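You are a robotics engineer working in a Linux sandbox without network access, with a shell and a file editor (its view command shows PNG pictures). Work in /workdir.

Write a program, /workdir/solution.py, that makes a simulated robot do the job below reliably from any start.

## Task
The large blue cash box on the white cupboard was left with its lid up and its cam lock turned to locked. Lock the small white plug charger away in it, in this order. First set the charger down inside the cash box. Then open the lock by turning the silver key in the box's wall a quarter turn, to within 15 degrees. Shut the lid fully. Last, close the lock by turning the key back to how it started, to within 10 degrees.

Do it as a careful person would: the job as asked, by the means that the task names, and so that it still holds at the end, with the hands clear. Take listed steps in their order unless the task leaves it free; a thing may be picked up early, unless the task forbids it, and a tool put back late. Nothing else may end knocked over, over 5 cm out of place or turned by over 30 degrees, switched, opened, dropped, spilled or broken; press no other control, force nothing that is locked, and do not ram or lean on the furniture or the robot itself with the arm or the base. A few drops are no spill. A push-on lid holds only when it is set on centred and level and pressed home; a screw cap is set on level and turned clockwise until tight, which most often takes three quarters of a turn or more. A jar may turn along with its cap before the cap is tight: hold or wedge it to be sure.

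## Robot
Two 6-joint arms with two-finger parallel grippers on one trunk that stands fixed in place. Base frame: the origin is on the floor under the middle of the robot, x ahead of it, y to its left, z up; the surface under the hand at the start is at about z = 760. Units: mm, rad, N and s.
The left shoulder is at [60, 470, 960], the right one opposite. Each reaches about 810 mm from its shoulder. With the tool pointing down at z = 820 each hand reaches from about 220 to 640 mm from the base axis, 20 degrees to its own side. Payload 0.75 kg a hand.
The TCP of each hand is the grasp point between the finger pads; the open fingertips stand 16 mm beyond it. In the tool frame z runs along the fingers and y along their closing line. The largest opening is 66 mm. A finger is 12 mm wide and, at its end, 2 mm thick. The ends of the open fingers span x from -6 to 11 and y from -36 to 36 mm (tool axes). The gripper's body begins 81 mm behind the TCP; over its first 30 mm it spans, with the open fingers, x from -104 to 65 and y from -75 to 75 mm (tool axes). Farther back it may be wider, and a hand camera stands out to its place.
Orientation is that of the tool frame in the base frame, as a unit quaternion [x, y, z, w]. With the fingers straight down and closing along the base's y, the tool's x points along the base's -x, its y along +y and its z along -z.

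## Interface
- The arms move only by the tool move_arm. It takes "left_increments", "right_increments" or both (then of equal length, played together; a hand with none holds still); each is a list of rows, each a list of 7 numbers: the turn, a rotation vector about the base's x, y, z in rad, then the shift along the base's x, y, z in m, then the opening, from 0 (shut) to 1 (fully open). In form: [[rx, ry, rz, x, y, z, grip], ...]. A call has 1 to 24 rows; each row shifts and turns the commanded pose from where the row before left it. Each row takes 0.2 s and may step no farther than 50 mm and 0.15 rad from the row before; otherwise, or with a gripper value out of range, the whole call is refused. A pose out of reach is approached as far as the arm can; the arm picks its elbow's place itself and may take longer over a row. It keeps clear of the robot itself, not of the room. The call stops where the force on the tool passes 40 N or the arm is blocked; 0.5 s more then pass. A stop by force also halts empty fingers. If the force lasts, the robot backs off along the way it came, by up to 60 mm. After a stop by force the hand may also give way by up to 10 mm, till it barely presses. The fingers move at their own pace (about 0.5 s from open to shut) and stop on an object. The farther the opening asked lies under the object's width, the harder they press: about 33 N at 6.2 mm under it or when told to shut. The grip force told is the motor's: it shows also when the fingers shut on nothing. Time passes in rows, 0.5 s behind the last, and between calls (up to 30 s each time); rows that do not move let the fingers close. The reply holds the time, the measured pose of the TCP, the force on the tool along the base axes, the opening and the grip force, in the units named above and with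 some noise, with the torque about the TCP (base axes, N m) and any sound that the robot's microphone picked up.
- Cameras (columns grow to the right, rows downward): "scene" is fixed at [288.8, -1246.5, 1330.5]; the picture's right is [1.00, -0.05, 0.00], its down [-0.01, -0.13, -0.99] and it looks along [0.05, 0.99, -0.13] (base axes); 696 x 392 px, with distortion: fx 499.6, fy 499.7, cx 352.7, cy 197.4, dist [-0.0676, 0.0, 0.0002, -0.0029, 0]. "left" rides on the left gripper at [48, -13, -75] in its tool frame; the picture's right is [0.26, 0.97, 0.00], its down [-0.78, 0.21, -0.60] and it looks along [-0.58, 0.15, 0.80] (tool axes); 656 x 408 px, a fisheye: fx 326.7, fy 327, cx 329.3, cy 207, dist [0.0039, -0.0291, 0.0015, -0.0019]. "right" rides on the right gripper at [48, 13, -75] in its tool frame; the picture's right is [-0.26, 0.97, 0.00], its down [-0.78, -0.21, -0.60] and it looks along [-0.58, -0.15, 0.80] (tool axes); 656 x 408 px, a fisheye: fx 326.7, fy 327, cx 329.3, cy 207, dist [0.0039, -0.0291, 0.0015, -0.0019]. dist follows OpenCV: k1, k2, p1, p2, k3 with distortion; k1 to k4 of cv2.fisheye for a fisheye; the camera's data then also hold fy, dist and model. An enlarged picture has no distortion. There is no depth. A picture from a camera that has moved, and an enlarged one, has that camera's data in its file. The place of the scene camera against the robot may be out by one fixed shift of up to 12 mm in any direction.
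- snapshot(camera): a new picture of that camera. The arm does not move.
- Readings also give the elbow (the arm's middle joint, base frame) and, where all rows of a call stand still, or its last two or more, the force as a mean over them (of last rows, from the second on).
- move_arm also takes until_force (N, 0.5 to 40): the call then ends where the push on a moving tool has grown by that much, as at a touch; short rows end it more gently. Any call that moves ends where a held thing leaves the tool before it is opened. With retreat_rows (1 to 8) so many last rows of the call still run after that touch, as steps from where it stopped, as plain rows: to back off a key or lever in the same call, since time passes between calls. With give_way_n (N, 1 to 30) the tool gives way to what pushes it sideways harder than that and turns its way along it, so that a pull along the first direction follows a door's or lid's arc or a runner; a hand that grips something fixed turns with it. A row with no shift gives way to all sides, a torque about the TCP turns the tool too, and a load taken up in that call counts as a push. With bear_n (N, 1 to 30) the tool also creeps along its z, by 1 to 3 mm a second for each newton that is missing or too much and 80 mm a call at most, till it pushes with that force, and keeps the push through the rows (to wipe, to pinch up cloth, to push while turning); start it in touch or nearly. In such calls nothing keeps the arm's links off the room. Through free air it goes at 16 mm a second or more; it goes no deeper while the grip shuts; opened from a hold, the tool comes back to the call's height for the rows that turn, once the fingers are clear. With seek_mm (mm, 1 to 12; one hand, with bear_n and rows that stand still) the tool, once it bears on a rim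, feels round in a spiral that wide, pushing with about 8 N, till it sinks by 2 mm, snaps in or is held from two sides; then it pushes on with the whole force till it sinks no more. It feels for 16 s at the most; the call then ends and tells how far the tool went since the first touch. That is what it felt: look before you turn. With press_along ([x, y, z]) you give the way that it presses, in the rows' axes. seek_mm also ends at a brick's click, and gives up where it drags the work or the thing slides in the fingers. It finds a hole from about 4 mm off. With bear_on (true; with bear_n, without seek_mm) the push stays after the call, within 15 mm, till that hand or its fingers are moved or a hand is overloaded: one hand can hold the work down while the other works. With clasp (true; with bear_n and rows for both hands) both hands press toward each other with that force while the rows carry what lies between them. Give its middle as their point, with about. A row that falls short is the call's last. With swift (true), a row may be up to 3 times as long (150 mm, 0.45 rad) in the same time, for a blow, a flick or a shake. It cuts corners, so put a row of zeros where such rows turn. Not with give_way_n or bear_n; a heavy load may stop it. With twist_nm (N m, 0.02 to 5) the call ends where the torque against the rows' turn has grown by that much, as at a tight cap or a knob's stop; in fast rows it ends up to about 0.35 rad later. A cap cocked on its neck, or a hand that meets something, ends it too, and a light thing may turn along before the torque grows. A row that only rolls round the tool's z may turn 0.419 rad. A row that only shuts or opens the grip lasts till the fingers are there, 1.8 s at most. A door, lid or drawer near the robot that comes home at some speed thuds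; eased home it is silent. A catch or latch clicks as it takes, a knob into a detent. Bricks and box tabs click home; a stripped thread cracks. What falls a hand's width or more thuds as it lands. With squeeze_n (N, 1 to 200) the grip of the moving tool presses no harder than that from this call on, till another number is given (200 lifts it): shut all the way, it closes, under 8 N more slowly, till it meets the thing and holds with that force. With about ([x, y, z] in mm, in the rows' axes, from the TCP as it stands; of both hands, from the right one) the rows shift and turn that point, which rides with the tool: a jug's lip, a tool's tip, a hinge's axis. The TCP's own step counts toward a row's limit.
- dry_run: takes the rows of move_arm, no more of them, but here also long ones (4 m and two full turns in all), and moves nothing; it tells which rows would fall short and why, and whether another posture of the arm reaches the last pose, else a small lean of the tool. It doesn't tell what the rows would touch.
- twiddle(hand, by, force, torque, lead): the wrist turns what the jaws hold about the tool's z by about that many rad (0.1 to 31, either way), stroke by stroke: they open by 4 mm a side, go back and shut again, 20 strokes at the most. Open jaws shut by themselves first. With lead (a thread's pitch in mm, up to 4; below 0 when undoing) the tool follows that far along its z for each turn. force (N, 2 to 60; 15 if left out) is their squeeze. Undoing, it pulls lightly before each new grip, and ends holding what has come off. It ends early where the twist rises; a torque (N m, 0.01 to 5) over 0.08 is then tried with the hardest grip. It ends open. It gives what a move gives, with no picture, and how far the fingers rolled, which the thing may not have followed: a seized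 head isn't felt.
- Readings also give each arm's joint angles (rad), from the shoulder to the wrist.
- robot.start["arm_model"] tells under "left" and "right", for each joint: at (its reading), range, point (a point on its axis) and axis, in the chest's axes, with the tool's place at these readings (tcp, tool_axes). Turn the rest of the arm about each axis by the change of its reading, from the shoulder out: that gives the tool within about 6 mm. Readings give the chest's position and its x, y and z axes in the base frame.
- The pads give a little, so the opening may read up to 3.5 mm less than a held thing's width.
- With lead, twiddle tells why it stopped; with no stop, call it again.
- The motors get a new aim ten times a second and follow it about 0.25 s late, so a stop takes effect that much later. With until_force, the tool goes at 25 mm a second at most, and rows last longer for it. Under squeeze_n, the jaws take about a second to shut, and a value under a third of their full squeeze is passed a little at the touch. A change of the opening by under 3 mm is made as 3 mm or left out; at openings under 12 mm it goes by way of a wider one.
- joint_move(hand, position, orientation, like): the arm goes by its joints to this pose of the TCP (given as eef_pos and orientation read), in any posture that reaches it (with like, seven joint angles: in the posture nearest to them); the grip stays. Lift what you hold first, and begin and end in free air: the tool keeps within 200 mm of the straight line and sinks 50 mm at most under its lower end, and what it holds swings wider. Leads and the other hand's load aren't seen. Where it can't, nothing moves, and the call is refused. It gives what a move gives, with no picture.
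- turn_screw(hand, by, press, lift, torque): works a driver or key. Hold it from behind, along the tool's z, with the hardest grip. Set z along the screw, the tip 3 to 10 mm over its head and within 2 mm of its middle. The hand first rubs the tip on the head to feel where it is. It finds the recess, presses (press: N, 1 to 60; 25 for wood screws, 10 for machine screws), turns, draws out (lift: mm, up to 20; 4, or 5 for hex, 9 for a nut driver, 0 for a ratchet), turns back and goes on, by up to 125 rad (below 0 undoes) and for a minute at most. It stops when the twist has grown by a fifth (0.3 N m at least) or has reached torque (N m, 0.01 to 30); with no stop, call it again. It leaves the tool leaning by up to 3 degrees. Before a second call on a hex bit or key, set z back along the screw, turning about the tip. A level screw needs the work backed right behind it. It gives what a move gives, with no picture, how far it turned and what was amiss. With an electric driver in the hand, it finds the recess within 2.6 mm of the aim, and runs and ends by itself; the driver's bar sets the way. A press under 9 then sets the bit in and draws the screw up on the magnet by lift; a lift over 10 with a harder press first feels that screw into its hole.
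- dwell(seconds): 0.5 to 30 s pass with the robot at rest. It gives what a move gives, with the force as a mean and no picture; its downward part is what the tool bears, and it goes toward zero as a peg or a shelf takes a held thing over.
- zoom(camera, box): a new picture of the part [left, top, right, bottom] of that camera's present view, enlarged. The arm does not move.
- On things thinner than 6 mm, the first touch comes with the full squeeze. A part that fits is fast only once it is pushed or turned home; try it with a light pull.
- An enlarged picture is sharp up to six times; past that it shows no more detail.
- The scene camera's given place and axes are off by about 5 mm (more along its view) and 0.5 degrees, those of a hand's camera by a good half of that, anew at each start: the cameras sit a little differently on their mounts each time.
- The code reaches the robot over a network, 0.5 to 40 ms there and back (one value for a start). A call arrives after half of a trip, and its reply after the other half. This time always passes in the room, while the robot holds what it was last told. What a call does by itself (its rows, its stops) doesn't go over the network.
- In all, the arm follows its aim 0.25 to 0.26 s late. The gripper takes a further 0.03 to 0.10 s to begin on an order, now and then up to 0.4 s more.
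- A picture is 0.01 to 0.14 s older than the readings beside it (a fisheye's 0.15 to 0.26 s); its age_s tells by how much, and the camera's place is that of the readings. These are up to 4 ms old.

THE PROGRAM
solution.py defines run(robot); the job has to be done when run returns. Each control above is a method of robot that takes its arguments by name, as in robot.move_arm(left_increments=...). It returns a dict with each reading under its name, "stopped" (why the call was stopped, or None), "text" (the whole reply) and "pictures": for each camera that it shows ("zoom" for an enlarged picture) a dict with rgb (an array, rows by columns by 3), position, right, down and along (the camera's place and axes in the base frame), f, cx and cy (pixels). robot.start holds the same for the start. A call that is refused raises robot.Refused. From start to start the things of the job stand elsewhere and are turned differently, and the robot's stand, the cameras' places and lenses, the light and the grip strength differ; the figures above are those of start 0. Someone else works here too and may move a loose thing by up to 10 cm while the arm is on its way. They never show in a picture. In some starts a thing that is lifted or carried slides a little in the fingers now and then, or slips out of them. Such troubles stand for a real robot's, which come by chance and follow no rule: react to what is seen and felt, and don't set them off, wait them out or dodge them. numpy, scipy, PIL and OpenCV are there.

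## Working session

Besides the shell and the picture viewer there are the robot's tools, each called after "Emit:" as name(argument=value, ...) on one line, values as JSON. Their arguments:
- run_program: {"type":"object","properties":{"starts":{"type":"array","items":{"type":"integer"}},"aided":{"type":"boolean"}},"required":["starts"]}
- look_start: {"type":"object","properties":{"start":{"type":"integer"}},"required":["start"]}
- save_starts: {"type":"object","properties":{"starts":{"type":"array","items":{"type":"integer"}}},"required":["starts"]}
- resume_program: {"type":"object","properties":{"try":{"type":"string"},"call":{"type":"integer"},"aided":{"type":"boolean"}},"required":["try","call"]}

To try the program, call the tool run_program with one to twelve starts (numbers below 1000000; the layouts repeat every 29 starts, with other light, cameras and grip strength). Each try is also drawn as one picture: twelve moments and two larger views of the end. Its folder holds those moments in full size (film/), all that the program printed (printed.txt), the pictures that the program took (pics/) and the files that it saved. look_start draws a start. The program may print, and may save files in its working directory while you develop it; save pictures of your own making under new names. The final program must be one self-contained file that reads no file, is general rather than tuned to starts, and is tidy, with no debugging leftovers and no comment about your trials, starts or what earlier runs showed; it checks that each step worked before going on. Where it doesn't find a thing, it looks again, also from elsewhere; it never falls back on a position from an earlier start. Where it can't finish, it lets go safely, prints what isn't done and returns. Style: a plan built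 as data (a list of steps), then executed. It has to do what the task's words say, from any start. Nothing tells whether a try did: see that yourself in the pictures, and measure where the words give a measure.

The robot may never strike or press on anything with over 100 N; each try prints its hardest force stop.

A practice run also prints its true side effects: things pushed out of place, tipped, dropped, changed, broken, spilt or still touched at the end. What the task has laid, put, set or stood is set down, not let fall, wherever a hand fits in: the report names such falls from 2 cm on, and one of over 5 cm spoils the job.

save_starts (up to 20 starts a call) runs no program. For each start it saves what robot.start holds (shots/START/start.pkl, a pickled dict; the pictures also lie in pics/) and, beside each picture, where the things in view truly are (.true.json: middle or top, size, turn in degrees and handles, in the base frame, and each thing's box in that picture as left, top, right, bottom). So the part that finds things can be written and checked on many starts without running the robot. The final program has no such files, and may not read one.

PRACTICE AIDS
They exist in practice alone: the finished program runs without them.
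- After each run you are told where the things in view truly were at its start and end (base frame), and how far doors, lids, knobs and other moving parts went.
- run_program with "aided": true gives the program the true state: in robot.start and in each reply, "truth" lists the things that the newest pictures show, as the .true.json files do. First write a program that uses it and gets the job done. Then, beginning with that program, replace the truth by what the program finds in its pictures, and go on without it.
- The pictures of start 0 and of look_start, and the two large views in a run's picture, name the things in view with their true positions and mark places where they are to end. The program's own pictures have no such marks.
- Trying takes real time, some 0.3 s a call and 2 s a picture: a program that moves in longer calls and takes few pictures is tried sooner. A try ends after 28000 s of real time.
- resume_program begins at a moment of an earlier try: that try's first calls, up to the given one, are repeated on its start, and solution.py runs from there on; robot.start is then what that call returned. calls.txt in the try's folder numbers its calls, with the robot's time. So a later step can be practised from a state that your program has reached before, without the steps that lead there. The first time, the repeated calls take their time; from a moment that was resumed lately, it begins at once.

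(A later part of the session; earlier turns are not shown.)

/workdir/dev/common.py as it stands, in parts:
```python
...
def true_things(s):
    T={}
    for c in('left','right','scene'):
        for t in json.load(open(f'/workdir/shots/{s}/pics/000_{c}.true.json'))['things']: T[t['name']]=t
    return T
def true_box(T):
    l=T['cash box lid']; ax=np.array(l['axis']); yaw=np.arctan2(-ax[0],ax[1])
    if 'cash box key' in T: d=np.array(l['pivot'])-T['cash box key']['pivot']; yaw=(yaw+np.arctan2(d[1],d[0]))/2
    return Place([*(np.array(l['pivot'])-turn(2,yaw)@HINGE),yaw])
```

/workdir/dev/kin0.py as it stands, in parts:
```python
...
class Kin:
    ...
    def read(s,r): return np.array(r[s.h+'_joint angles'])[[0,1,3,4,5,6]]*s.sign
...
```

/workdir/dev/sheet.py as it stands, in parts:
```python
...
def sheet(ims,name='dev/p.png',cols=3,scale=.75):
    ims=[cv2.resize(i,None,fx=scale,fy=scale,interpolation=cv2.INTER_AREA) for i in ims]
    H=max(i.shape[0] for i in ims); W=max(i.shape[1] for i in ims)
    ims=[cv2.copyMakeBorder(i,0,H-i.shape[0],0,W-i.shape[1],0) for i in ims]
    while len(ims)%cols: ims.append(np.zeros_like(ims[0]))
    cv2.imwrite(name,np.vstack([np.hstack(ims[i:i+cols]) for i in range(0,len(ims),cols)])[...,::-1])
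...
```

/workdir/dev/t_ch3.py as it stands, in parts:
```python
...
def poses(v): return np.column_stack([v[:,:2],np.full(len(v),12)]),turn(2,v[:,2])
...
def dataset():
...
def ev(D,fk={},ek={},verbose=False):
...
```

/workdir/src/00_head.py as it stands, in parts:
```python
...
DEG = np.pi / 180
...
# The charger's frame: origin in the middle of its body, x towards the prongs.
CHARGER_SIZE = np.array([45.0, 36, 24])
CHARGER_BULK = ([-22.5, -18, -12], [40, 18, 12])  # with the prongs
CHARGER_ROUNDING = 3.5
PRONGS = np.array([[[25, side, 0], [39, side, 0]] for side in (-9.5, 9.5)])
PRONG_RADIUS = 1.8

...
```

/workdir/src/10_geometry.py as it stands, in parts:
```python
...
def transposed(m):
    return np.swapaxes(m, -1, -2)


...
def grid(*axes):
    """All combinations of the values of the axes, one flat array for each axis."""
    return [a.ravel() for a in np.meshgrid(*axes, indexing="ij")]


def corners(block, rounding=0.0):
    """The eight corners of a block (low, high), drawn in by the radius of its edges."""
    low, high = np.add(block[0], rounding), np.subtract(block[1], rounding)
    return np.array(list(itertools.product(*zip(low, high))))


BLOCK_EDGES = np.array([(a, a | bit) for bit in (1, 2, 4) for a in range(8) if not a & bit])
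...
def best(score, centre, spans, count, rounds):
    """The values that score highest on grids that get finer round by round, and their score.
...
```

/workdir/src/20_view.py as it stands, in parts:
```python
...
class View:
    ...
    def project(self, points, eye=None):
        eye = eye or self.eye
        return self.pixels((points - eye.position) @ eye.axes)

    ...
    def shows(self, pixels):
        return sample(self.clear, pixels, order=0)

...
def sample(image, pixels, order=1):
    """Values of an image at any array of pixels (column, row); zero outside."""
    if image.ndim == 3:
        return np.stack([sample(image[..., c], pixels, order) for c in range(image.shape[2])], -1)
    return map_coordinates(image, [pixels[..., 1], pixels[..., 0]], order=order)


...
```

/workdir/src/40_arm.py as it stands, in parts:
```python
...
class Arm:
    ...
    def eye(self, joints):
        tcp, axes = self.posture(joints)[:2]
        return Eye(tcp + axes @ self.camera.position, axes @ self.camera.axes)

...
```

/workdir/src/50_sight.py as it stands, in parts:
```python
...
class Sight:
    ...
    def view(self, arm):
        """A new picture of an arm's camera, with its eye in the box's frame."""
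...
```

```bash
cd /workdir && sed -i '1s/.split("if __name__")/.split("\\nif __name__")/' dev/t_ch3.py && head -1 dev/t_ch3.py && cat dev/show.py dev/sheet.py && python3 dev/t_ch3.py "[({},dict(mix=0)),({},dict(mix=.5)),({},dict(mix=1))]" v
```

```text
exec(open('/workdir/dev/t_ch2.py').read().split("\nif __name__")[0])
exec(open('/workdir/dev/common.py').read())
def draw_key(view,eye,ang,im):
    t=np.linspace(0,1,6)[:,None]; b=corners(KEY_BOW)@turn(0,ang).T+KEY_SEAT
    for i,j in BLOCK_EDGES:
        p=view.project(b[i]+t*(b[j]-b[i]),eye); cv2.polylines(im,[np.int32(np.clip(p,-2000,2000)*16)],False,(255,0,0),1,cv2.LINE_AA,4)
    a=np.linspace(0,2*np.pi,25); p=view.project(KEY_SEAT+np.column_stack([a*0-3,9*np.cos(a),9*np.sin(a)]),eye); cv2.polylines(im,[np.int32(np.clip(p,-2000,2000)*16)],False,(0,255,0),1,cv2.LINE_AA,4)
    return im
def logview(e):
    v=View(e['pic']); v.clear=np.unpackbits(e['clear'])[:v.clear.size].reshape(v.clear.shape)>0; v.eye=Eye(*e['eye']); return v
if __name__=='__main__':
    L=pickle.load(open(f'/workdir/runs/{sys.argv[1]}/log.pkl','rb')); ns=[int(a) for a in sys.argv[2:]]; ims=[]
    for e in L:
        if not ns or e['n'] in ns:
            v=logview(e); im=draw_box(v,v.eye,e['values'][4]); draw_key(v,v.eye,e['T']['cash box key']['now']*DEG,im)
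            cv2.putText(im,f"{e['n']} {e['tag']} {e['matched']}",(5,20),0,.6,(0,255,0),2); ims.append(im)
    sheet(ims,cols=2 if len(ims)<=6 else 3 if len(ims)<=12 else 4,scale=1 if len(ims)<=6 else .75 if len(ims)<=12 else .55)
import sys,pickle,numpy as np,cv2
def sheet(ims,name='dev/p.png',cols=3,scale=.75):
    ims=[cv2.resize(i,None,fx=scale,fy=scale,interpolation=cv2.INTER_AREA) for i in ims]
    H=max(i.shape[0] for i in ims); W=max(i.shape[1] for i in ims)
    ims=[cv2.copyMakeBorder(i,0,H-i.shape[0],0,W-i.shape[1],0) for i in ims]
    while len(ims)%cols: ims.append(np.zeros_like(ims[0]))
    cv2.imwrite(name,np.vstack([np.hstack(ims[i:i+cols]) for i in range(0,len(ims),cols)])[...,::-1])
if __name__=='__main__':
    D=pickle.load(open(sys.argv[1],'rb'))
    sheet([d['pic']['rgb'] for d in D['data']],cols=4,scale=.55)
56
   015_start0 15 d 212 dy 152 s 0.49 true 0.59 dist 322
   015_start12 19 d 133 dy 133 s 0.47 true 0.51 dist 338
   015_start2 22 d 140 dy 170 s 0.52 true 0.47 dist 327
   015_start7 21 d 114 dy -167 s 0.56 true 0.53 dist 374
   015_start8 5 d 518 dy -136 s 0.47 true 0.42 dist 727
   016_start10 5 d 500 dy -12 s 0.51 true 0.37 dist 709
   016_start13 5 d 503 dy 175 s 0.46 true 0.45 dist 727
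   016_start20 13 d 131 dy -23 s 0.54 true 0.63 dist 320
   016_start20 17 d 312 dy -128 s 0.46 true 0.58 dist 370
   016_start22 15 d 121 dy 59 s 0.78 true 0.61 dist 312
   016_start22 19 d 353 dy 150 s 0.56 true 0.51 dist 420
   016_start23 5 d 520 dy 72 s 0.50 true 0.37 dist 671
   016_start28 16 d 33 dy 172 s 0.55 true 0.46 dist 357
   016_start28 21 d 240 dy 127 s 0.49 true 0.57 dist 358
   016_start37 5 d 527 dy -120 s 0.55 true 0.42 dist 689
   016_start37 21 d 168 dy 71 s 0.56 true 0.56 dist 309
   016_start6 5 d 364 dy 50 s 0.55 true 0.45 dist 591
   016_start6 17 d 162 dy 161 s 0.73 true 0.62 dist 296
   016_start6 21 d 8 dy 178 s 0.52 true 0.45 dist 441
{} {'mix': 0} true [0.37 0.42 0.57] false [0.51 0.62 0.78] err [ 4.3  11.54] [2.01 9.68] found 9.0 28 26
   015_start12 19 d 132 dy 139 s 0.45 true 0.50 dist 338
   015_start2 22 d 196 dy 5 s 0.42 true 0.51 dist 327
   015_start7 21 d 195 dy -118 s 0.46 true 0.54 dist 374
   015_start8 5 d 547 dy -123 s 0.44 true -0.04 dist 727
   016_start10 5 d 497 dy -12 s 0.51 true 0.12 dist 709
   016_start13 5 d 501 dy 175 s 0.58 true 0.35 dist 727
   016_start20 13 d 366 dy 130 s 0.50 true 0.55 dist 320
   016_start22 19 d 42 dy -178 s 0.43 true 0.43 dist 420
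   016_start23 5 d 518 dy 161 s 0.50 true 0.19 dist 671
   016_start28 16 d 33 dy 176 s 0.53 true 0.53 dist 357
   016_start28 21 d 223 dy -119 s 0.51 true 0.60 dist 358
   016_start37 5 d 512 dy -33 s 0.44 true 0.07 dist 689
   016_start6 5 d 372 dy 60 s 0.51 true 0.37 dist 591
   016_start6 21 d 34 dy -178 s 0.42 true 0.48 dist 441
{} {'mix': 0.5} true [-0.04  0.17  0.62] false [0.44 0.51 0.59] err [3.35 9.28] [2.58 6.25] found 14.0 28 27
   015_start12 19 d 149 dy -38 s 0.47 true 0.62 dist 338
   015_start2 22 d 195 dy 179 s 0.48 true 0.57 dist 327
   015_start7 21 d 194 dy -119 s 0.55 true 0.59 dist 374
   015_start8 5 d 544 dy 56 s 0.50 true -0.26 dist 727
   015_start9 20 d 232 dy 80 s 0.49 true 0.75 dist 284
   016_start10 5 d 498 dy 168 s 0.60 true 0.15 dist 709
   016_start13 5 d 503 dy -5 s 0.67 true 0.36 dist 727
   016_start13 19 d 206 dy 101 s 0.49 true 0.71 dist 343
   016_start20 13 d 366 dy -37 s 0.61 true 0.68 dist 320
   016_start20 17 d 294 dy 94 s 0.50 true 0.79 dist 370
   016_start20 19 d 164 dy 9 s 0.55 true 0.82 dist 250
   016_start22 15 d 117 dy -26 s 0.37 true 0.76 dist 312
   016_start22 19 d 22 dy 30 s 0.51 true 0.54 dist 420
   016_start22 21 d 153 dy 69 s 0.47 true 0.84 dist 279
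   016_start23 5 d 519 dy -19 s 0.61 true 0.26 dist 671
   016_start23 19 d 209 dy 66 s 0.57 true 0.73 dist 292
   016_start28 16 d 15 dy 100 s 0.60 true 0.62 dist 357
   016_start28 21 d 235 dy -141 s 0.58 true 0.70 dist 358
   016_start37 5 d 518 dy 57 s 0.55 true 0.11 dist 689
   016_start6 5 d 371 dy 58 s 0.63 true 0.39 dist 591
   016_start6 17 d 64 dy 138 s 0.43 true 0.77 dist 296
   016_start6 21 d 37 dy 3 s 0.51 true 0.55 dist 441
{} {'mix': 1} true [-0.26  0.23  0.7 ] false [0.51 0.61 0.67] err [ 3.72 13.35] [ 2.58 10.49] found 6.0 28 28
```

```bash
cd /workdir && cat > dev/t_ch4.py <<'E'
exec(open('/workdir/dev/t_ch3.py').read().split("\nif __name__")[0])
D=[d for d in dataset() if d[5] and d[1]>6]
sheet([np.uint8(d[2].rgb) for d in D[::2][:12]],cols=3,scale=.75)
print([(d[0],d[1]) for d in D[::2][:12]])
E
python3 dev/t_ch4.py
```

```text
[('015_start0', 15), ('015_start12', 19), ('015_start7', 17), ('015_start8', 23), ('016_start10', 19), ('016_start20', 13), ('016_start20', 19), ('016_start22', 19), ('016_start23', 19), ('016_start28', 21), ('016_start6', 17)]
```

View /workdir/dev/p.png

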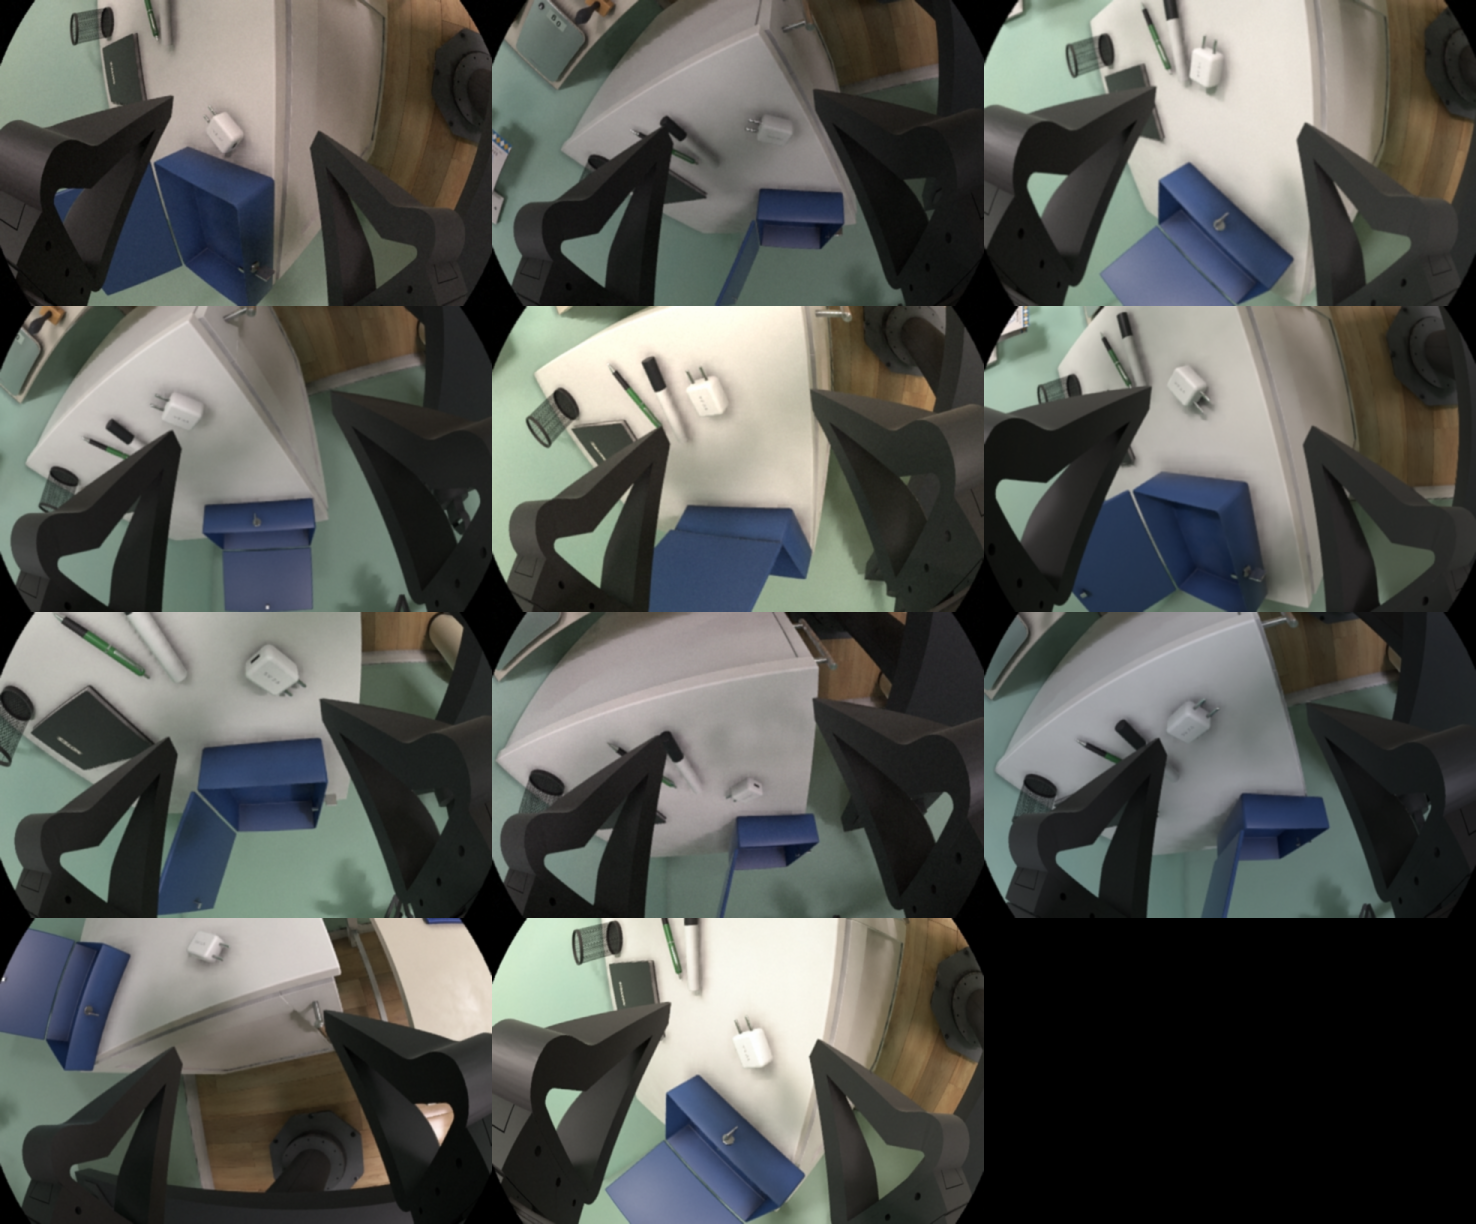

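```bash
cd /workdir && cat > dev/t_ch4.py <<'E'
exec(open('/workdir/dev/t_ch3.py').read().split("\nif __name__")[0])
WAYS=np.exp(2j*np.pi*np.arange(24)/24)
def maps(view,eps=.006,win=5,p=3,blur=0.5):
    g=np.log(view.rgb.mean(2)+20)
    down,right=np.gradient(g); s=right+1j*down; m=np.abs(s)
    strength=view.clear*m/(cv2.dilate(m,np.ones((win,win)))+eps)
    R=[np.float32(strength*((s*w.conjugate()).real/(m+1e-9))**p) for w in WAYS]
    return np.array([cv2.blur(cv2.dilate(r,np.ones((5,5))),(3,3)) for r in R]),np.array([cv2.GaussianBlur(r,(0,0),blur) for r in R])
def evidence(view,F,centres,axes,soft=0,wp=1.,size=CHARGER_SIZE,rr=CHARGER_ROUNDING,prongs=PRONGS,pr=PRONG_RADIUS,raw=False):
    core=corners((-size/2,size/2),rr)
    px=view.project(centres[:,None]+np.vstack([core,*prongs])@transposed(axes))@[1,1j]
    a,b=px[:,BLOCK_EDGES[:,0]],px[:,BLOCK_EDGES[:,1]]
    side=((px[:,None,:8]-a[...,None])*(b-a).conj()[...,None]).imag
    out=(side.min(-1)>-3)*1-(side.max(-1)<3)
    scale=view.focal[0]/np.linalg.norm(centres-view.eye.position,axis=1,keepdims=True)
    n=len(centres); shift=np.hstack([out*rr,np.tile([pr,-pr],(n,2))]); pol=np.hstack([out,np.tile([-1,1],(n,2))])
    a,b=np.hstack([a,px[:,[8,8,10,10]]]),np.hstack([b,px[:,[9,9,11,11]]])
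    left=1j*(b-a)/(np.abs(b-a)+1e-9)
    sp=(a-scale*shift*left)[...,None]+np.linspace(.1,.9,5)*(b-a)[...,None]
    r,c=(np.clip(np.rint(q).astype(int),0,m-1) for q,m in zip((sp.imag,sp.real),F.shape[1:]))
    k=np.rint(np.angle(left*pol)*len(F)/(2*np.pi)).astype(int)
    e=F[k[...,None],r,c].mean(-1)
    w=np.abs(pol)*np.abs(b-a)*np.r_[np.ones(12),np.full(4,wp)]; w=w/w.sum(1,keepdims=True)
    if raw: return e,w
    if soft: return -np.log((np.exp(-soft*e)*w).sum(1))/soft
    return (e*w).sum(1)
def detect(view,spots,fk={},ek={},keep=20):
    px=view.project(np.column_stack([spots,np.full(len(spots),12)])); col=sample(cv2.blur(view.rgb,(7,7)),px)
    spots=spots[view.shows(px)&(col.min(1)>50)&(col.min(1)>.72*col.max(1))]
    C,Fi=maps(view,**fk)
    i,yaw=grid(np.arange(len(spots)),np.arange(0,360,15)*DEG); G=np.column_stack([spots[i],yaw])
    S=np.concatenate([evidence(view,C,*poses(p),**ek) for p in np.array_split(G,1+len(G)//5000)]); out=[]
    for _ in range(keep):
        g=G[S.argmax()]; S[(np.abs(G-g)<[11,11,.6]).all(1)]=-9
        out.append(best(lambda v,_: evidence(view,Fi,*poses(v),**ek),g,[5,5,.2],7,2))
    return out,Fi
if __name__=='__main__':
    D=[d for d in dataset() if d[1]>6]; print(len(D))
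    for fk,ek in eval(sys.argv[1]): ev(D,fk,ek,len(sys.argv)>2)
E
python3 dev/t_ch4.py "[({},{}),({},dict(soft=3))]" v
```

```text
41
   015_start0 15 d 2 dy 3 s 0.42 true 0.43 dist 322
   015_start12 19 d 2 dy 8 s 0.35 true 0.35 dist 338
   015_start2 22 d 4 dy 4 s 0.33 true 0.35 dist 327
   015_start7 21 d 2 dy 1 s 0.37 true 0.38 dist 374
   015_start9 20 d 5 dy 2 s 0.42 true 0.44 dist 284
   016_start13 19 d 4 dy -179 s 0.52 true 0.49 dist 343
   016_start20 13 d 3 dy 179 s 0.37 true 0.39 dist 320
   016_start22 19 d 46 dy 178 s 0.29 true 0.27 dist 420
   016_start23 19 d 6 dy -6 s 0.39 true 0.41 dist 292
   016_start28 16 d 4 dy -4 s 0.37 true 0.38 dist 357
   016_start28 21 d 156 dy 41 s 0.41 true 0.42 dist 358
   016_start37 21 d 2 dy 2 s 0.43 true 0.43 dist 309
   016_start6 17 d 3 dy 1 s 0.43 true 0.44 dist 296
   016_start6 21 d 4 dy 2 s 0.32 true 0.32 dist 441
{} {} true [0.27 0.35 0.43] false [0.33 0.4  0.43] err [2.8  6.37] [2.29 6.07] found 18.0 22 38
   015_start0 15 d 1 dy 0 s 0.33 true 0.34 dist 322
   015_start12 15 d 5 dy 4 s 0.36 true 0.36 dist 292
   015_start12 19 d 2 dy 11 s 0.30 true 0.31 dist 338
   015_start2 22 d 4 dy 4 s 0.24 true 0.25 dist 327
   015_start7 21 d 1 dy 1 s 0.30 true 0.31 dist 374
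   015_start9 20 d 5 dy 2 s 0.37 true 0.39 dist 284
   016_start13 19 d 4 dy -7 s 0.38 true 0.39 dist 343
   016_start20 13 d 3 dy -5 s 0.31 true 0.31 dist 320
   016_start22 19 d 48 dy -178 s 0.23 true 0.23 dist 420
   016_start23 19 d 6 dy -6 s 0.33 true 0.36 dist 292
   016_start28 16 d 4 dy -2 s 0.29 true 0.29 dist 357
   016_start28 21 d 2 dy -2 s 0.32 true 0.36 dist 358
   016_start37 21 d 2 dy 3 s 0.37 true 0.39 dist 309
   016_start6 17 d 3 dy 5 s 0.39 true 0.40 dist 296
   016_start6 21 d 4 dy 3 s 0.26 true 0.26 dist 441
{} {'soft': 3} true [0.23 0.26 0.38] false [0.21 0.26 0.27] err [2.96 5.85] [3.15 7.68] found 21.0 22 37
```

```bash
cd /workdir && cat > dev/t_ch5.py <<'E'
exec(open('/workdir/dev/t_ch4.py').read().split("\nif __name__")[0])
D=[d for d in dataset() if d[1]>6 and d[5]]
FF=[maps(d[2])[1] for d in D]
def fit(**ek):
    out=[]
    for (name,n,v,c,sp,vis),F in zip(D,FF):
        yaw=np.arctan2(c.axes[1,0],c.axes[0,0]); out.append(best(lambda q,_: evidence(v,F,*poses(q),soft=2,**ek),[*c.centre[:2],yaw],[8,8,.2],11,2))
    return out
def pr(a=25,b=39,s=9.5,z=0): return np.array([[[a,y,z],[b,y,z]] for y in(-s,s)])
def sc(**ek): return round(np.mean([s for x,s in fit(**ek)]),3)
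print('base',sc())
for i in range(3): print('size',i,[(d,sc(size=CHARGER_SIZE+d*np.eye(3)[i])) for d in(-4,-2,2,4)])
print('rr',[(r,sc(rr=r)) for r in(2,5,7)])
print('pr',[(r,sc(pr=r)) for r in(1,1.4,2.3)])
print('s',[(r,sc(prongs=pr(s=r))) for r in(7.5,8.5,10.5)])
print('a',[(r,sc(prongs=pr(a=r))) for r in(22,28,31)])
print('b',[(r,sc(prongs=pr(b=r))) for r in(35,37,42)])
print('z',[(r,sc(prongs=pr(z=r))) for r in(-3,3)])
ims=[]
for (name,n,v,c,sp,vis),(x,s) in zip(D,fit()):
    ce,ax=poses(x[None]); p=v.project(ce[0]); K=2.6
    im=cv2.getRectSubPix(np.uint8(v.rgb),(96,96),tuple(map(float,p))); lo,hi=np.percentile(im,[2,100]); im=np.uint8(np.clip((im-lo)/(hi-lo),0,1)*255); im=cv2.resize(im,None,fx=K,fy=K,interpolation=cv2.INTER_CUBIC)
    for q in v.project(np.vstack([corners((-CHARGER_SIZE/2,CHARGER_SIZE/2)),*PRONGS])@ax[0].T+ce[0]): cv2.circle(im,tuple(np.int32((q-p+48)*K).tolist()),2,(255,0,0),-1)
    cv2.putText(im,f"{s:.2f}",(5,15),0,.5,(255,0,0),1); ims.append(im)
sheet(ims,cols=6,scale=1)
E
python3 dev/t_ch5.py
```

```text
base 0.4
size 0 [(-4, np.float64(0.47)), (-2, np.float64(0.464)), (2, np.float64(0.327)), (4, np.float64(0.292))]
size 1 [(-4, np.float64(0.432)), (-2, np.float64(0.438)), (2, np.float64(0.318)), (4, np.float64(0.247))]
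size 2 [(-4, np.float64(0.465)), (-2, np.float64(0.457)), (2, np.float64(0.32)), (4, np.float64(0.267))]
rr [(2, np.float64(0.297)), (5, np.float64(0.474)), (7, np.float64(0.481))]
pr [(1, np.float64(0.387)), (1.4, np.float64(0.401)), (2.3, np.float64(0.394))]
s [(7.5, np.float64(0.337)), (8.5, np.float64(0.384)), (10.5, np.float64(0.38))]
a [(22, np.float64(0.389)), (28, np.float64(0.403)), (31, np.float64(0.407))]
b [(35, np.float64(0.399)), (37, np.float64(0.401)), (42, np.float64(0.391))]
z [(-3, np.float64(0.373)), (3, np.float64(0.405))]
```

View /workdir/dev/p.png

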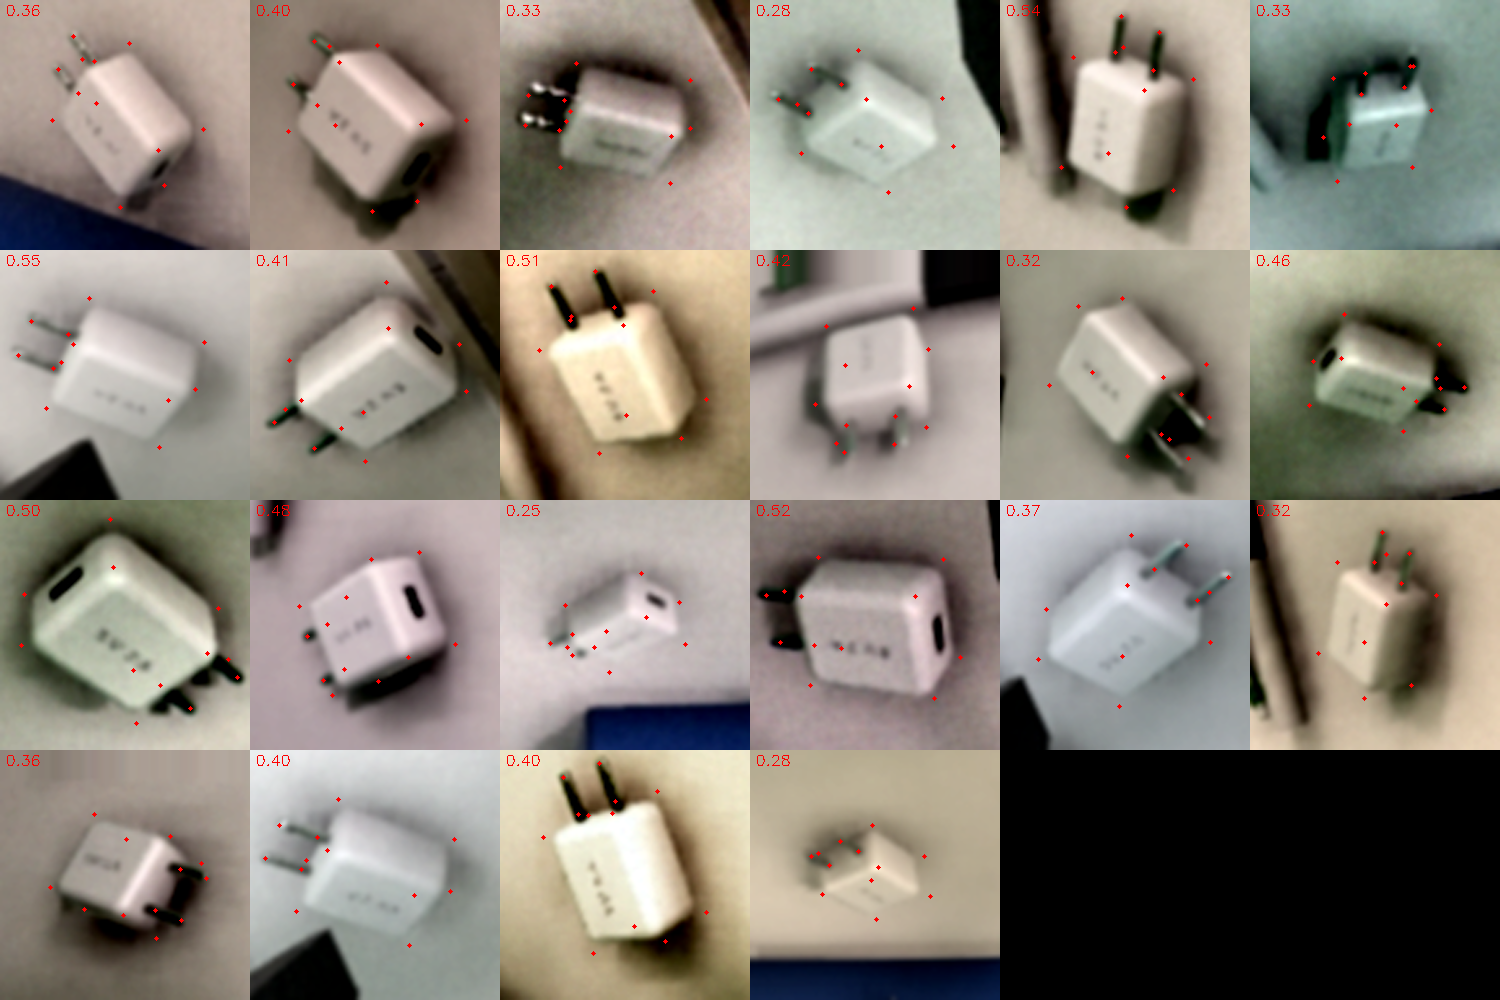

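```bash
cd /workdir && cat > dev/t_ch6.py <<'E'
exec(open('/workdir/dev/t_ch5.py').read().split("print('base'")[0])
P=np.array([44,35,23,4.5,1.6,9.5,28,38.]); st=np.array([1,1,1,1,.4,.5,2,2])
f=lambda P: sc(size=P[:3],rr=P[3],pr=P[4],prongs=pr(P[6],P[7],P[5]))
cur=f(P); print(cur)
for it in range(3):
    for i in range(8):
        for s in(-1,1):
            Q=P.copy(); Q[i]+=s*st[i]; x=f(Q)
            if x>cur+.001: P,cur=Q,x; break
    print(P,cur)
E
python3 dev/t_ch6.py; python3 -c "
import json
print([t for t in json.load(open('/workdir/shots/0/pics/000_scene.true.json'))['things'] if 'charger' in t['name']])"
```

```text
0.516
[44.  36.  23.   4.5  1.6  9.5 30.  36. ] 0.534
[43.  36.  23.   4.5  1.6  9.5 32.  34. ] 0.56
[43.  36.  23.   4.5  1.6  9.5 34.  34. ] 0.587
[{'name': 'plug charger', 'centre': [504.0, 48.0, 907.0], 'size': [62.0, 36.0, 24.0], 'yaw': -38.0, 'tilt': 0, 'foot_top_z': [895.0, 919.0], 'box': [394, 289, 418, 302]}]
```

```bash
cd /workdir && sed -i 's/CHARGER_SIZE = np.array(\[45.0, 36, 24\])/CHARGER_SIZE = np.array([44.0, 35.5, 23])/; s/CHARGER_ROUNDING = 3.5/CHARGER_ROUNDING = 4.5/; s/\[\[\[25, side, 0\], \[39, side, 0\]\]/[[[27, side, 0], [39, side, 0]]/; s/PRONG_RADIUS = 1.8/PRONG_RADIUS = 1.6/' src/00_head.py && (python3 dev/t_ch4.py "[({},dict(soft=2)),({},dict(soft=4)),(dict(eps=.003),dict(soft=3)),(dict(eps=.012),dict(soft=3))]" & python3 dev/t_ch4.py "[(dict(win=3),dict(soft=3)),(dict(win=7),dict(soft=3)),(dict(p=5),dict(soft=3)),(dict(p=1),dict(soft=3))]"; wait)
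```

```text
41
{'win': 3} {'soft': 3} true [0.39 0.42 0.55] false [0.24 0.28 0.29] err [2.98 5.45] [2.01 5.16] found 22.0 22 59
{'win': 7} {'soft': 3} true [0.3  0.35 0.48] false [0.21 0.24 0.26] err [3.2  5.45] [2.01 5.16] found 22.0 22 54
{'p': 5} {'soft': 3} true [0.31 0.35 0.48] false [0.2  0.24 0.25] err [2.98 5.45] [2.01 4.58] found 22.0 22 45
{'p': 1} {'soft': 3} true [0.38 0.4  0.54] false [0.27 0.3  0.34] err [3.26 5.9 ] [2.01 5.1 ] found 22.0 22 37
41
{} {'soft': 2} true [0.36 0.4  0.52] false [0.25 0.3  0.31] err [3.43 5.45] [2.58 5.61] found 22.0 22 58
{} {'soft': 4} true [0.33 0.34 0.49] false [0.21 0.23 0.24] err [2.98 5.45] [2.01 6.13] found 22.0 22 51
{'eps': 0.003} {'soft': 3} true [0.36 0.38 0.52] false [0.24 0.27 0.29] err [2.98 5.45] [2.01 6.13] found 22.0 22 47
{'eps': 0.012} {'soft': 3} true [0.32 0.35 0.47] false [0.2  0.24 0.25] err [3.2  5.45] [2.01 6.13] found 22.0 22 54
```

```bash
cd /workdir && cat dev/t_plan.py dev/t_plan2.py dev/t_plan3.py dev/t_plan4.py dev/x2.py
```

```text
exec(open('/workdir/dev/common.py').read())
def setup(s):
    r=Fake(load_start(s)); arms=[Arm(r,'left'),Arm(r,'right')]; S=Sight(r,arms); T=true_things(s); S.values[:4]=true_box(T).values
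    R=Room(S); c=T.get('plug charger')
    ch=None
    if c: ch=Charger(S.box.local(np.array(c['centre'],float)),turn(2,c['yaw']*DEG-S.box.yaw),1); ch=ch._replace(centre=ch.centre*[1,1,0]+[0,0,12])
    return arms,S,R,ch
if __name__=='__main__':
  for s in range(29):
    arms,S,R,ch=setup(s); t=time.time(); out=[]
    P,c=key_turns(*map(lambda a: float(a)*DEG,sys.argv[1:])); sw,dp,fl=grid(np.arange(-40,41,4),np.arange(10,41,2),[1,-1])
    for a in arms:
        k=R.choose(a,P,c,KEY_GAP,{'lock':100,'box':10},least=7,roomy=14)
        out.append(f"{a.name[0]} {k.cost:.1f} sw{sw[k.index]} dip{dp[k.index]} f{fl[k.index]} q2 {R.joints(a,k.poses)[:,2].min():.2f} q4 {R.joints(a,k.poses)[:,4].min():.2f}" if k else a.name[0]+' none')
    print(s,S.box.origin[:2].round(),round(S.box.yaw/DEG),*out,round(time.time()-t,1))
exec(open('/workdir/dev/common.py').read())
class Sim(Fake):
    def move_arm(s,**k):
        a=s.job.arms[[x for x in k if 'incr' in x][0].split('_')[0]]; rows=np.array(k[a.name+'_increments'])
        assert np.linalg.norm(rows[:,3:6],axis=1).max()<.05 and np.linalg.norm(rows[:,:3],axis=1).max()<.15,rows
        s.rows+=len(rows); return dict(stopped=None)
def simjob(s):
    r=Sim(load_start(s)); r.rows=0; job=r.job=Job(r); T=true_things(s); job.T=T; job.tb=true_box(T)
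    for a in job.arms.values():
        def follow(path,speed=150,opening=None,rest=1,a=a,**k):
            a.note=lambda rep: None; Arm.follow(a,path,speed,opening,rest,**k)
            if len(path): a.read=np.reshape(path,(-1,6))[-1]
            a.gap=a.opening; a.aim=a.read
        a.follow=follow
    return job
if __name__=='__main__':
  for s in range(29):
    job=simjob(s); t=time.time(); out=[]
    try:
        def search(arm): 
            job.sight.values[:4]=job.tb.values; out.append((arm.posture().tcp.round(),round(share_seen(arm,job.room.pose(arm).at(None),BOX_MARKS)[0],2))); v=View(job.sight.robot.pics['left']); v.matched=True; return v
        job.sight.search=search; job.find_box()
        for name, spot in LOOKOUTS:
            arm, target = job.arms[name], job.on_top([spot])[0]; w=np.pad(around(target, 130)[::40], [(0, 0), (0, 1)]); r0=job.sight.robot.rows
            job.face(arm, target, 300, w); p=job.room.pose(arm).at(None); out.append(f"{share_seen(arm,p,w)[0]:.2f}/{share_seen(arm,p,BOX_MARKS)[0]:.2f}/{job.sight.robot.rows-r0}")
    except Failure as e: out.append(e)
    print(s,*out,round(time.time()-t,1))
exec(open('/workdir/dev/t_plan.py').read().split("if __name__")[0])
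for s in range(29):
    arms,S,R,ch=setup(s); t=time.time(); out=[]
    P,c,lids=lid_pushes(S.lid,R.random)
    for a in arms:
        sh=share_seen(a,P.at(np.s_[:,0]),BOX_MARKS)
        k=R.choose(a,P,c+3*(1-sh),0,{'lid':14},lids,least=10,roomy=14)
        if k:
            z0=k.poses.axes[0,:,2]; out.append(f"| {a.name[0]} {k.cost:.1f} seen {sh[k.index]:.2f} dip {-np.arcsin(z0[2])/DEG:.0f} az {np.arctan2(z0[1],z0[0])/DEG:.0f}")
    out.append('   CLOSE')
    P,c,lids=lid_closings(105*DEG,R.random); gap=LID_GAP
    for a in arms:
        k=R.choose(a,P,c,gap,{'lid':100,'box':100},lids,least=10,roomy=25)
        if k:
            z0=k.poses.axes[0,:,2]@turn(1,105*DEG); z1=k.poses.axes[-1,:,2]
            out.append(f"| {a.name[0]} {k.cost:.1f} at{k.poses.tcp[-3].round()} dips {-np.arcsin(z0[2])/DEG:.0f} {-np.arcsin(z1[2])/DEG:.0f} az {np.arctan2(z0[1],z0[0])/DEG:.0f} {np.arctan2(z1[1],z1[0])/DEG:.0f}")
    print(s,S.box.origin[:2].round(),round(S.box.yaw/DEG),*out,round(time.time()-t,1))
exec(open('/workdir/dev/t_plan.py').read().split("if __name__")[0])
for s in range(29):
    arms,S,R,ch=setup(s)
    P,c,lids=lid_closings(105*DEG,R.random)
    k=cheapest([R.choose(a,P,c+2*(1-share_seen(a,P.at(np.s_[:,0]),BOX_MARKS)),LID_GAP,{'lid':100,'box':100},lids,least=10,roomy=25) for a in arms],'x'); a=k.arm
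    C,r=a.spheres(R.joints(a,k.poses),LID_GAP); n=len(FINGER); pts=S.box.local(C)
    d=block_distance((pts-HINGE)@turn(1,lids[k.index]),LID_PLATE)-r
    db=np.maximum(block_distance(pts, BOX_BODY), -block_distance(pts, BOX_HOLLOW))-r
    np.set_printoptions(precision=0)
    out=''
    for se in ((0,102),(90,-12)):
        P,c=key_turns(*np.array(se)*DEG); kk=cheapest([R.choose(a,P,c,KEY_GAP,{'lock':100,'box':10},least=7,roomy=14) for a in arms],'x'); z=kk.poses.axes[0,:,2]
        out+=f" | {kk.arm.name[0]} {kk.cost:.1f} sw {np.arctan2(z[1],z[0])/DEG:.0f} dip {-np.arcsin(z[2])/DEG:.0f} lw {kk.arm.leeway(R.joints(kk.arm,kk.poses)).min():.2f}"
    print(s,a.name,round(k.cost,1),round(lids[k.index,-1]/DEG,1),'entry',d[:3,:2*n].min(1),'box',db[-4:,:2*n].min(1),out)
def run(robot):
    tap=tapped(robot,False); job=Job(tap); tap.snapshot('scene')
    def st():
        b=tap.box(); l=tap.T['cash box lid']; k=tap.T['cash box key']
        return f"keypivot {k['pivot']} lidpivot {l['pivot']} lid {l['now']} key {k['now']}"
    try:
        job.find_box()
        c=tap.T['plug charger']; tb=tap.box(); ax=turn(2,c['yaw']*DEG-tb.yaw); job.room.charger=Charger(tb.local(np.array(c['centre'])),ax,1)
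        self=job
        poses, costs = key_turns(0,88*DEG)
        _, _, arm, poses = cheapest([self.room.choose(arm, poses, costs, KEY_GAP, {"lock": 100, "box": 10}, least=7, roomy=14)
                                     for arm in self.arms.values()], "turn the key")
        self.travel(arm, poses.at(0), KEY_GAP)
        self.align(arm, poses.at(0), 4)
        self.slide(arm, poses.at(1))
        self.align(arm, poses.at(1), 2)
        self.slide(arm, poses.at(2), 30)
        tap.snapshot(arm.name); print('before',st())
        arm.grip(0, squeeze_n=15)
        tap.snapshot(arm.name); print('grip',st(),arm.gap)
        for i in range(3,9):
            self.slide(arm, poses.at(i), 120)
            p=self.room.pose(arm); tap.snapshot(arm.name); print(i,p.tcp+p.axes@PINCH-BOW_GRIP,st(),arm.gap,tap.last[arm.name+'_ft_force'],tap.last[arm.name+'_ft_torque'])
        print(tap.last['text'])
        arm.grip(KEY_GAP)
        tap.snapshot(arm.name); print('open',st(),arm.gap)
    except Failure as e: print('FAIL',e)
```

```bash
cd /workdir && python3 - <<'E'
exec(open('/workdir/dev/common.py').read())
for s in sorted(int(os.path.basename(d)) for d in glob.glob('shots/*')):
    T=true_things(s)
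    if s>28: continue
    try: b=true_box(T)
    except Exception as e: print(s,'nobox'); continue
    c=T.get('plug charger')
    oth={k:(t.get('centre') or t.get('top') or [0,0,0])[:2] for k,t in T.items() if 'cash' not in k and 'charger' not in k and 890<(t.get('centre') or t.get('top') or [0,0,0])[2]<1010}
    print(s,b.origin[:2].round(),round(b.yaw/DEG),c and (c['centre'][:2],c['yaw']),{k[:6]:[int(x) for x in v] for k,v in oth.items()})
E
```

```text
0 [510. 228.] 2 ([504.0, 48.0], -38.0) {}
1 [550. 228.] 15 ([479.0, 23.0], -74.0) {}
2 [523. 259.] 75 ([446.0, -79.0], -64.0) {}
3 [554. 149.] 1 ([508.0, -140.0], -64.0) {}
4 [560. 180.] 0 ([460.0, -6.0], 158.0) {}
5 [485. 172.] -10 ([432.0, -105.0], 169.0) {}
6 [495. 267.] 71 ([461.0, 33.0], -61.0) {}
7 [549. 274.] 60 ([505.0, -40.0], -114.0) {}
8 [626. 234.] 72 ([555.0, -168.0], -62.0) {}
9 [610. 204.] -67 ([511.0, -166.0], 12.0) {}
10 [513. 203.] -77 ([496.0, -147.0], -82.0) {}
11 [525. 180.] -1 ([513.0, -110.0], 67.0) {}
12 [560. 257.] -26 ([480.0, -72.0], -42.0) {}
13 [544. 215.] -79 ([553.0, -134.0], -179.0) {}
14 [519. 253.] 22 ([482.0, 54.0], -83.0) {}
15 [544. 234.] 8 ([506.0, -42.0], 135.0) {}
16 [543. 220.] -2 ([492.0, -81.0], -150.0) {}
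17 [560. 180.] 0 ([488.0, -132.0], 96.0) {}
18 [548. 233.] 34 ([539.0, 8.0], -73.0) {}
19 [510. 232.] -9 ([518.0, -124.0], -36.0) {}
20 [582. 211.] -6 ([516.0, -37.0], 122.0) {}
21 [547. 221.] 10 ([492.0, -69.0], -20.0) {}
22 [478. 275.] -17 ([495.0, 14.0], 34.0) {}
23 [534. 196.] -34 ([526.0, -168.0], -156.0) {}
24 [510. 180.] 0 ([434.0, -13.0], -104.0) {}
25 [500. 232.] 64 ([418.0, -146.0], 138.0) {}
26 [510. 180.] 0 ([409.0, -102.0], 118.0) {}
27 [538. 188.] -4 ([551.0, -56.0], 138.0) {}
28 [602. 229.] 54 ([557.0, -99.0], -131.0) {}
```

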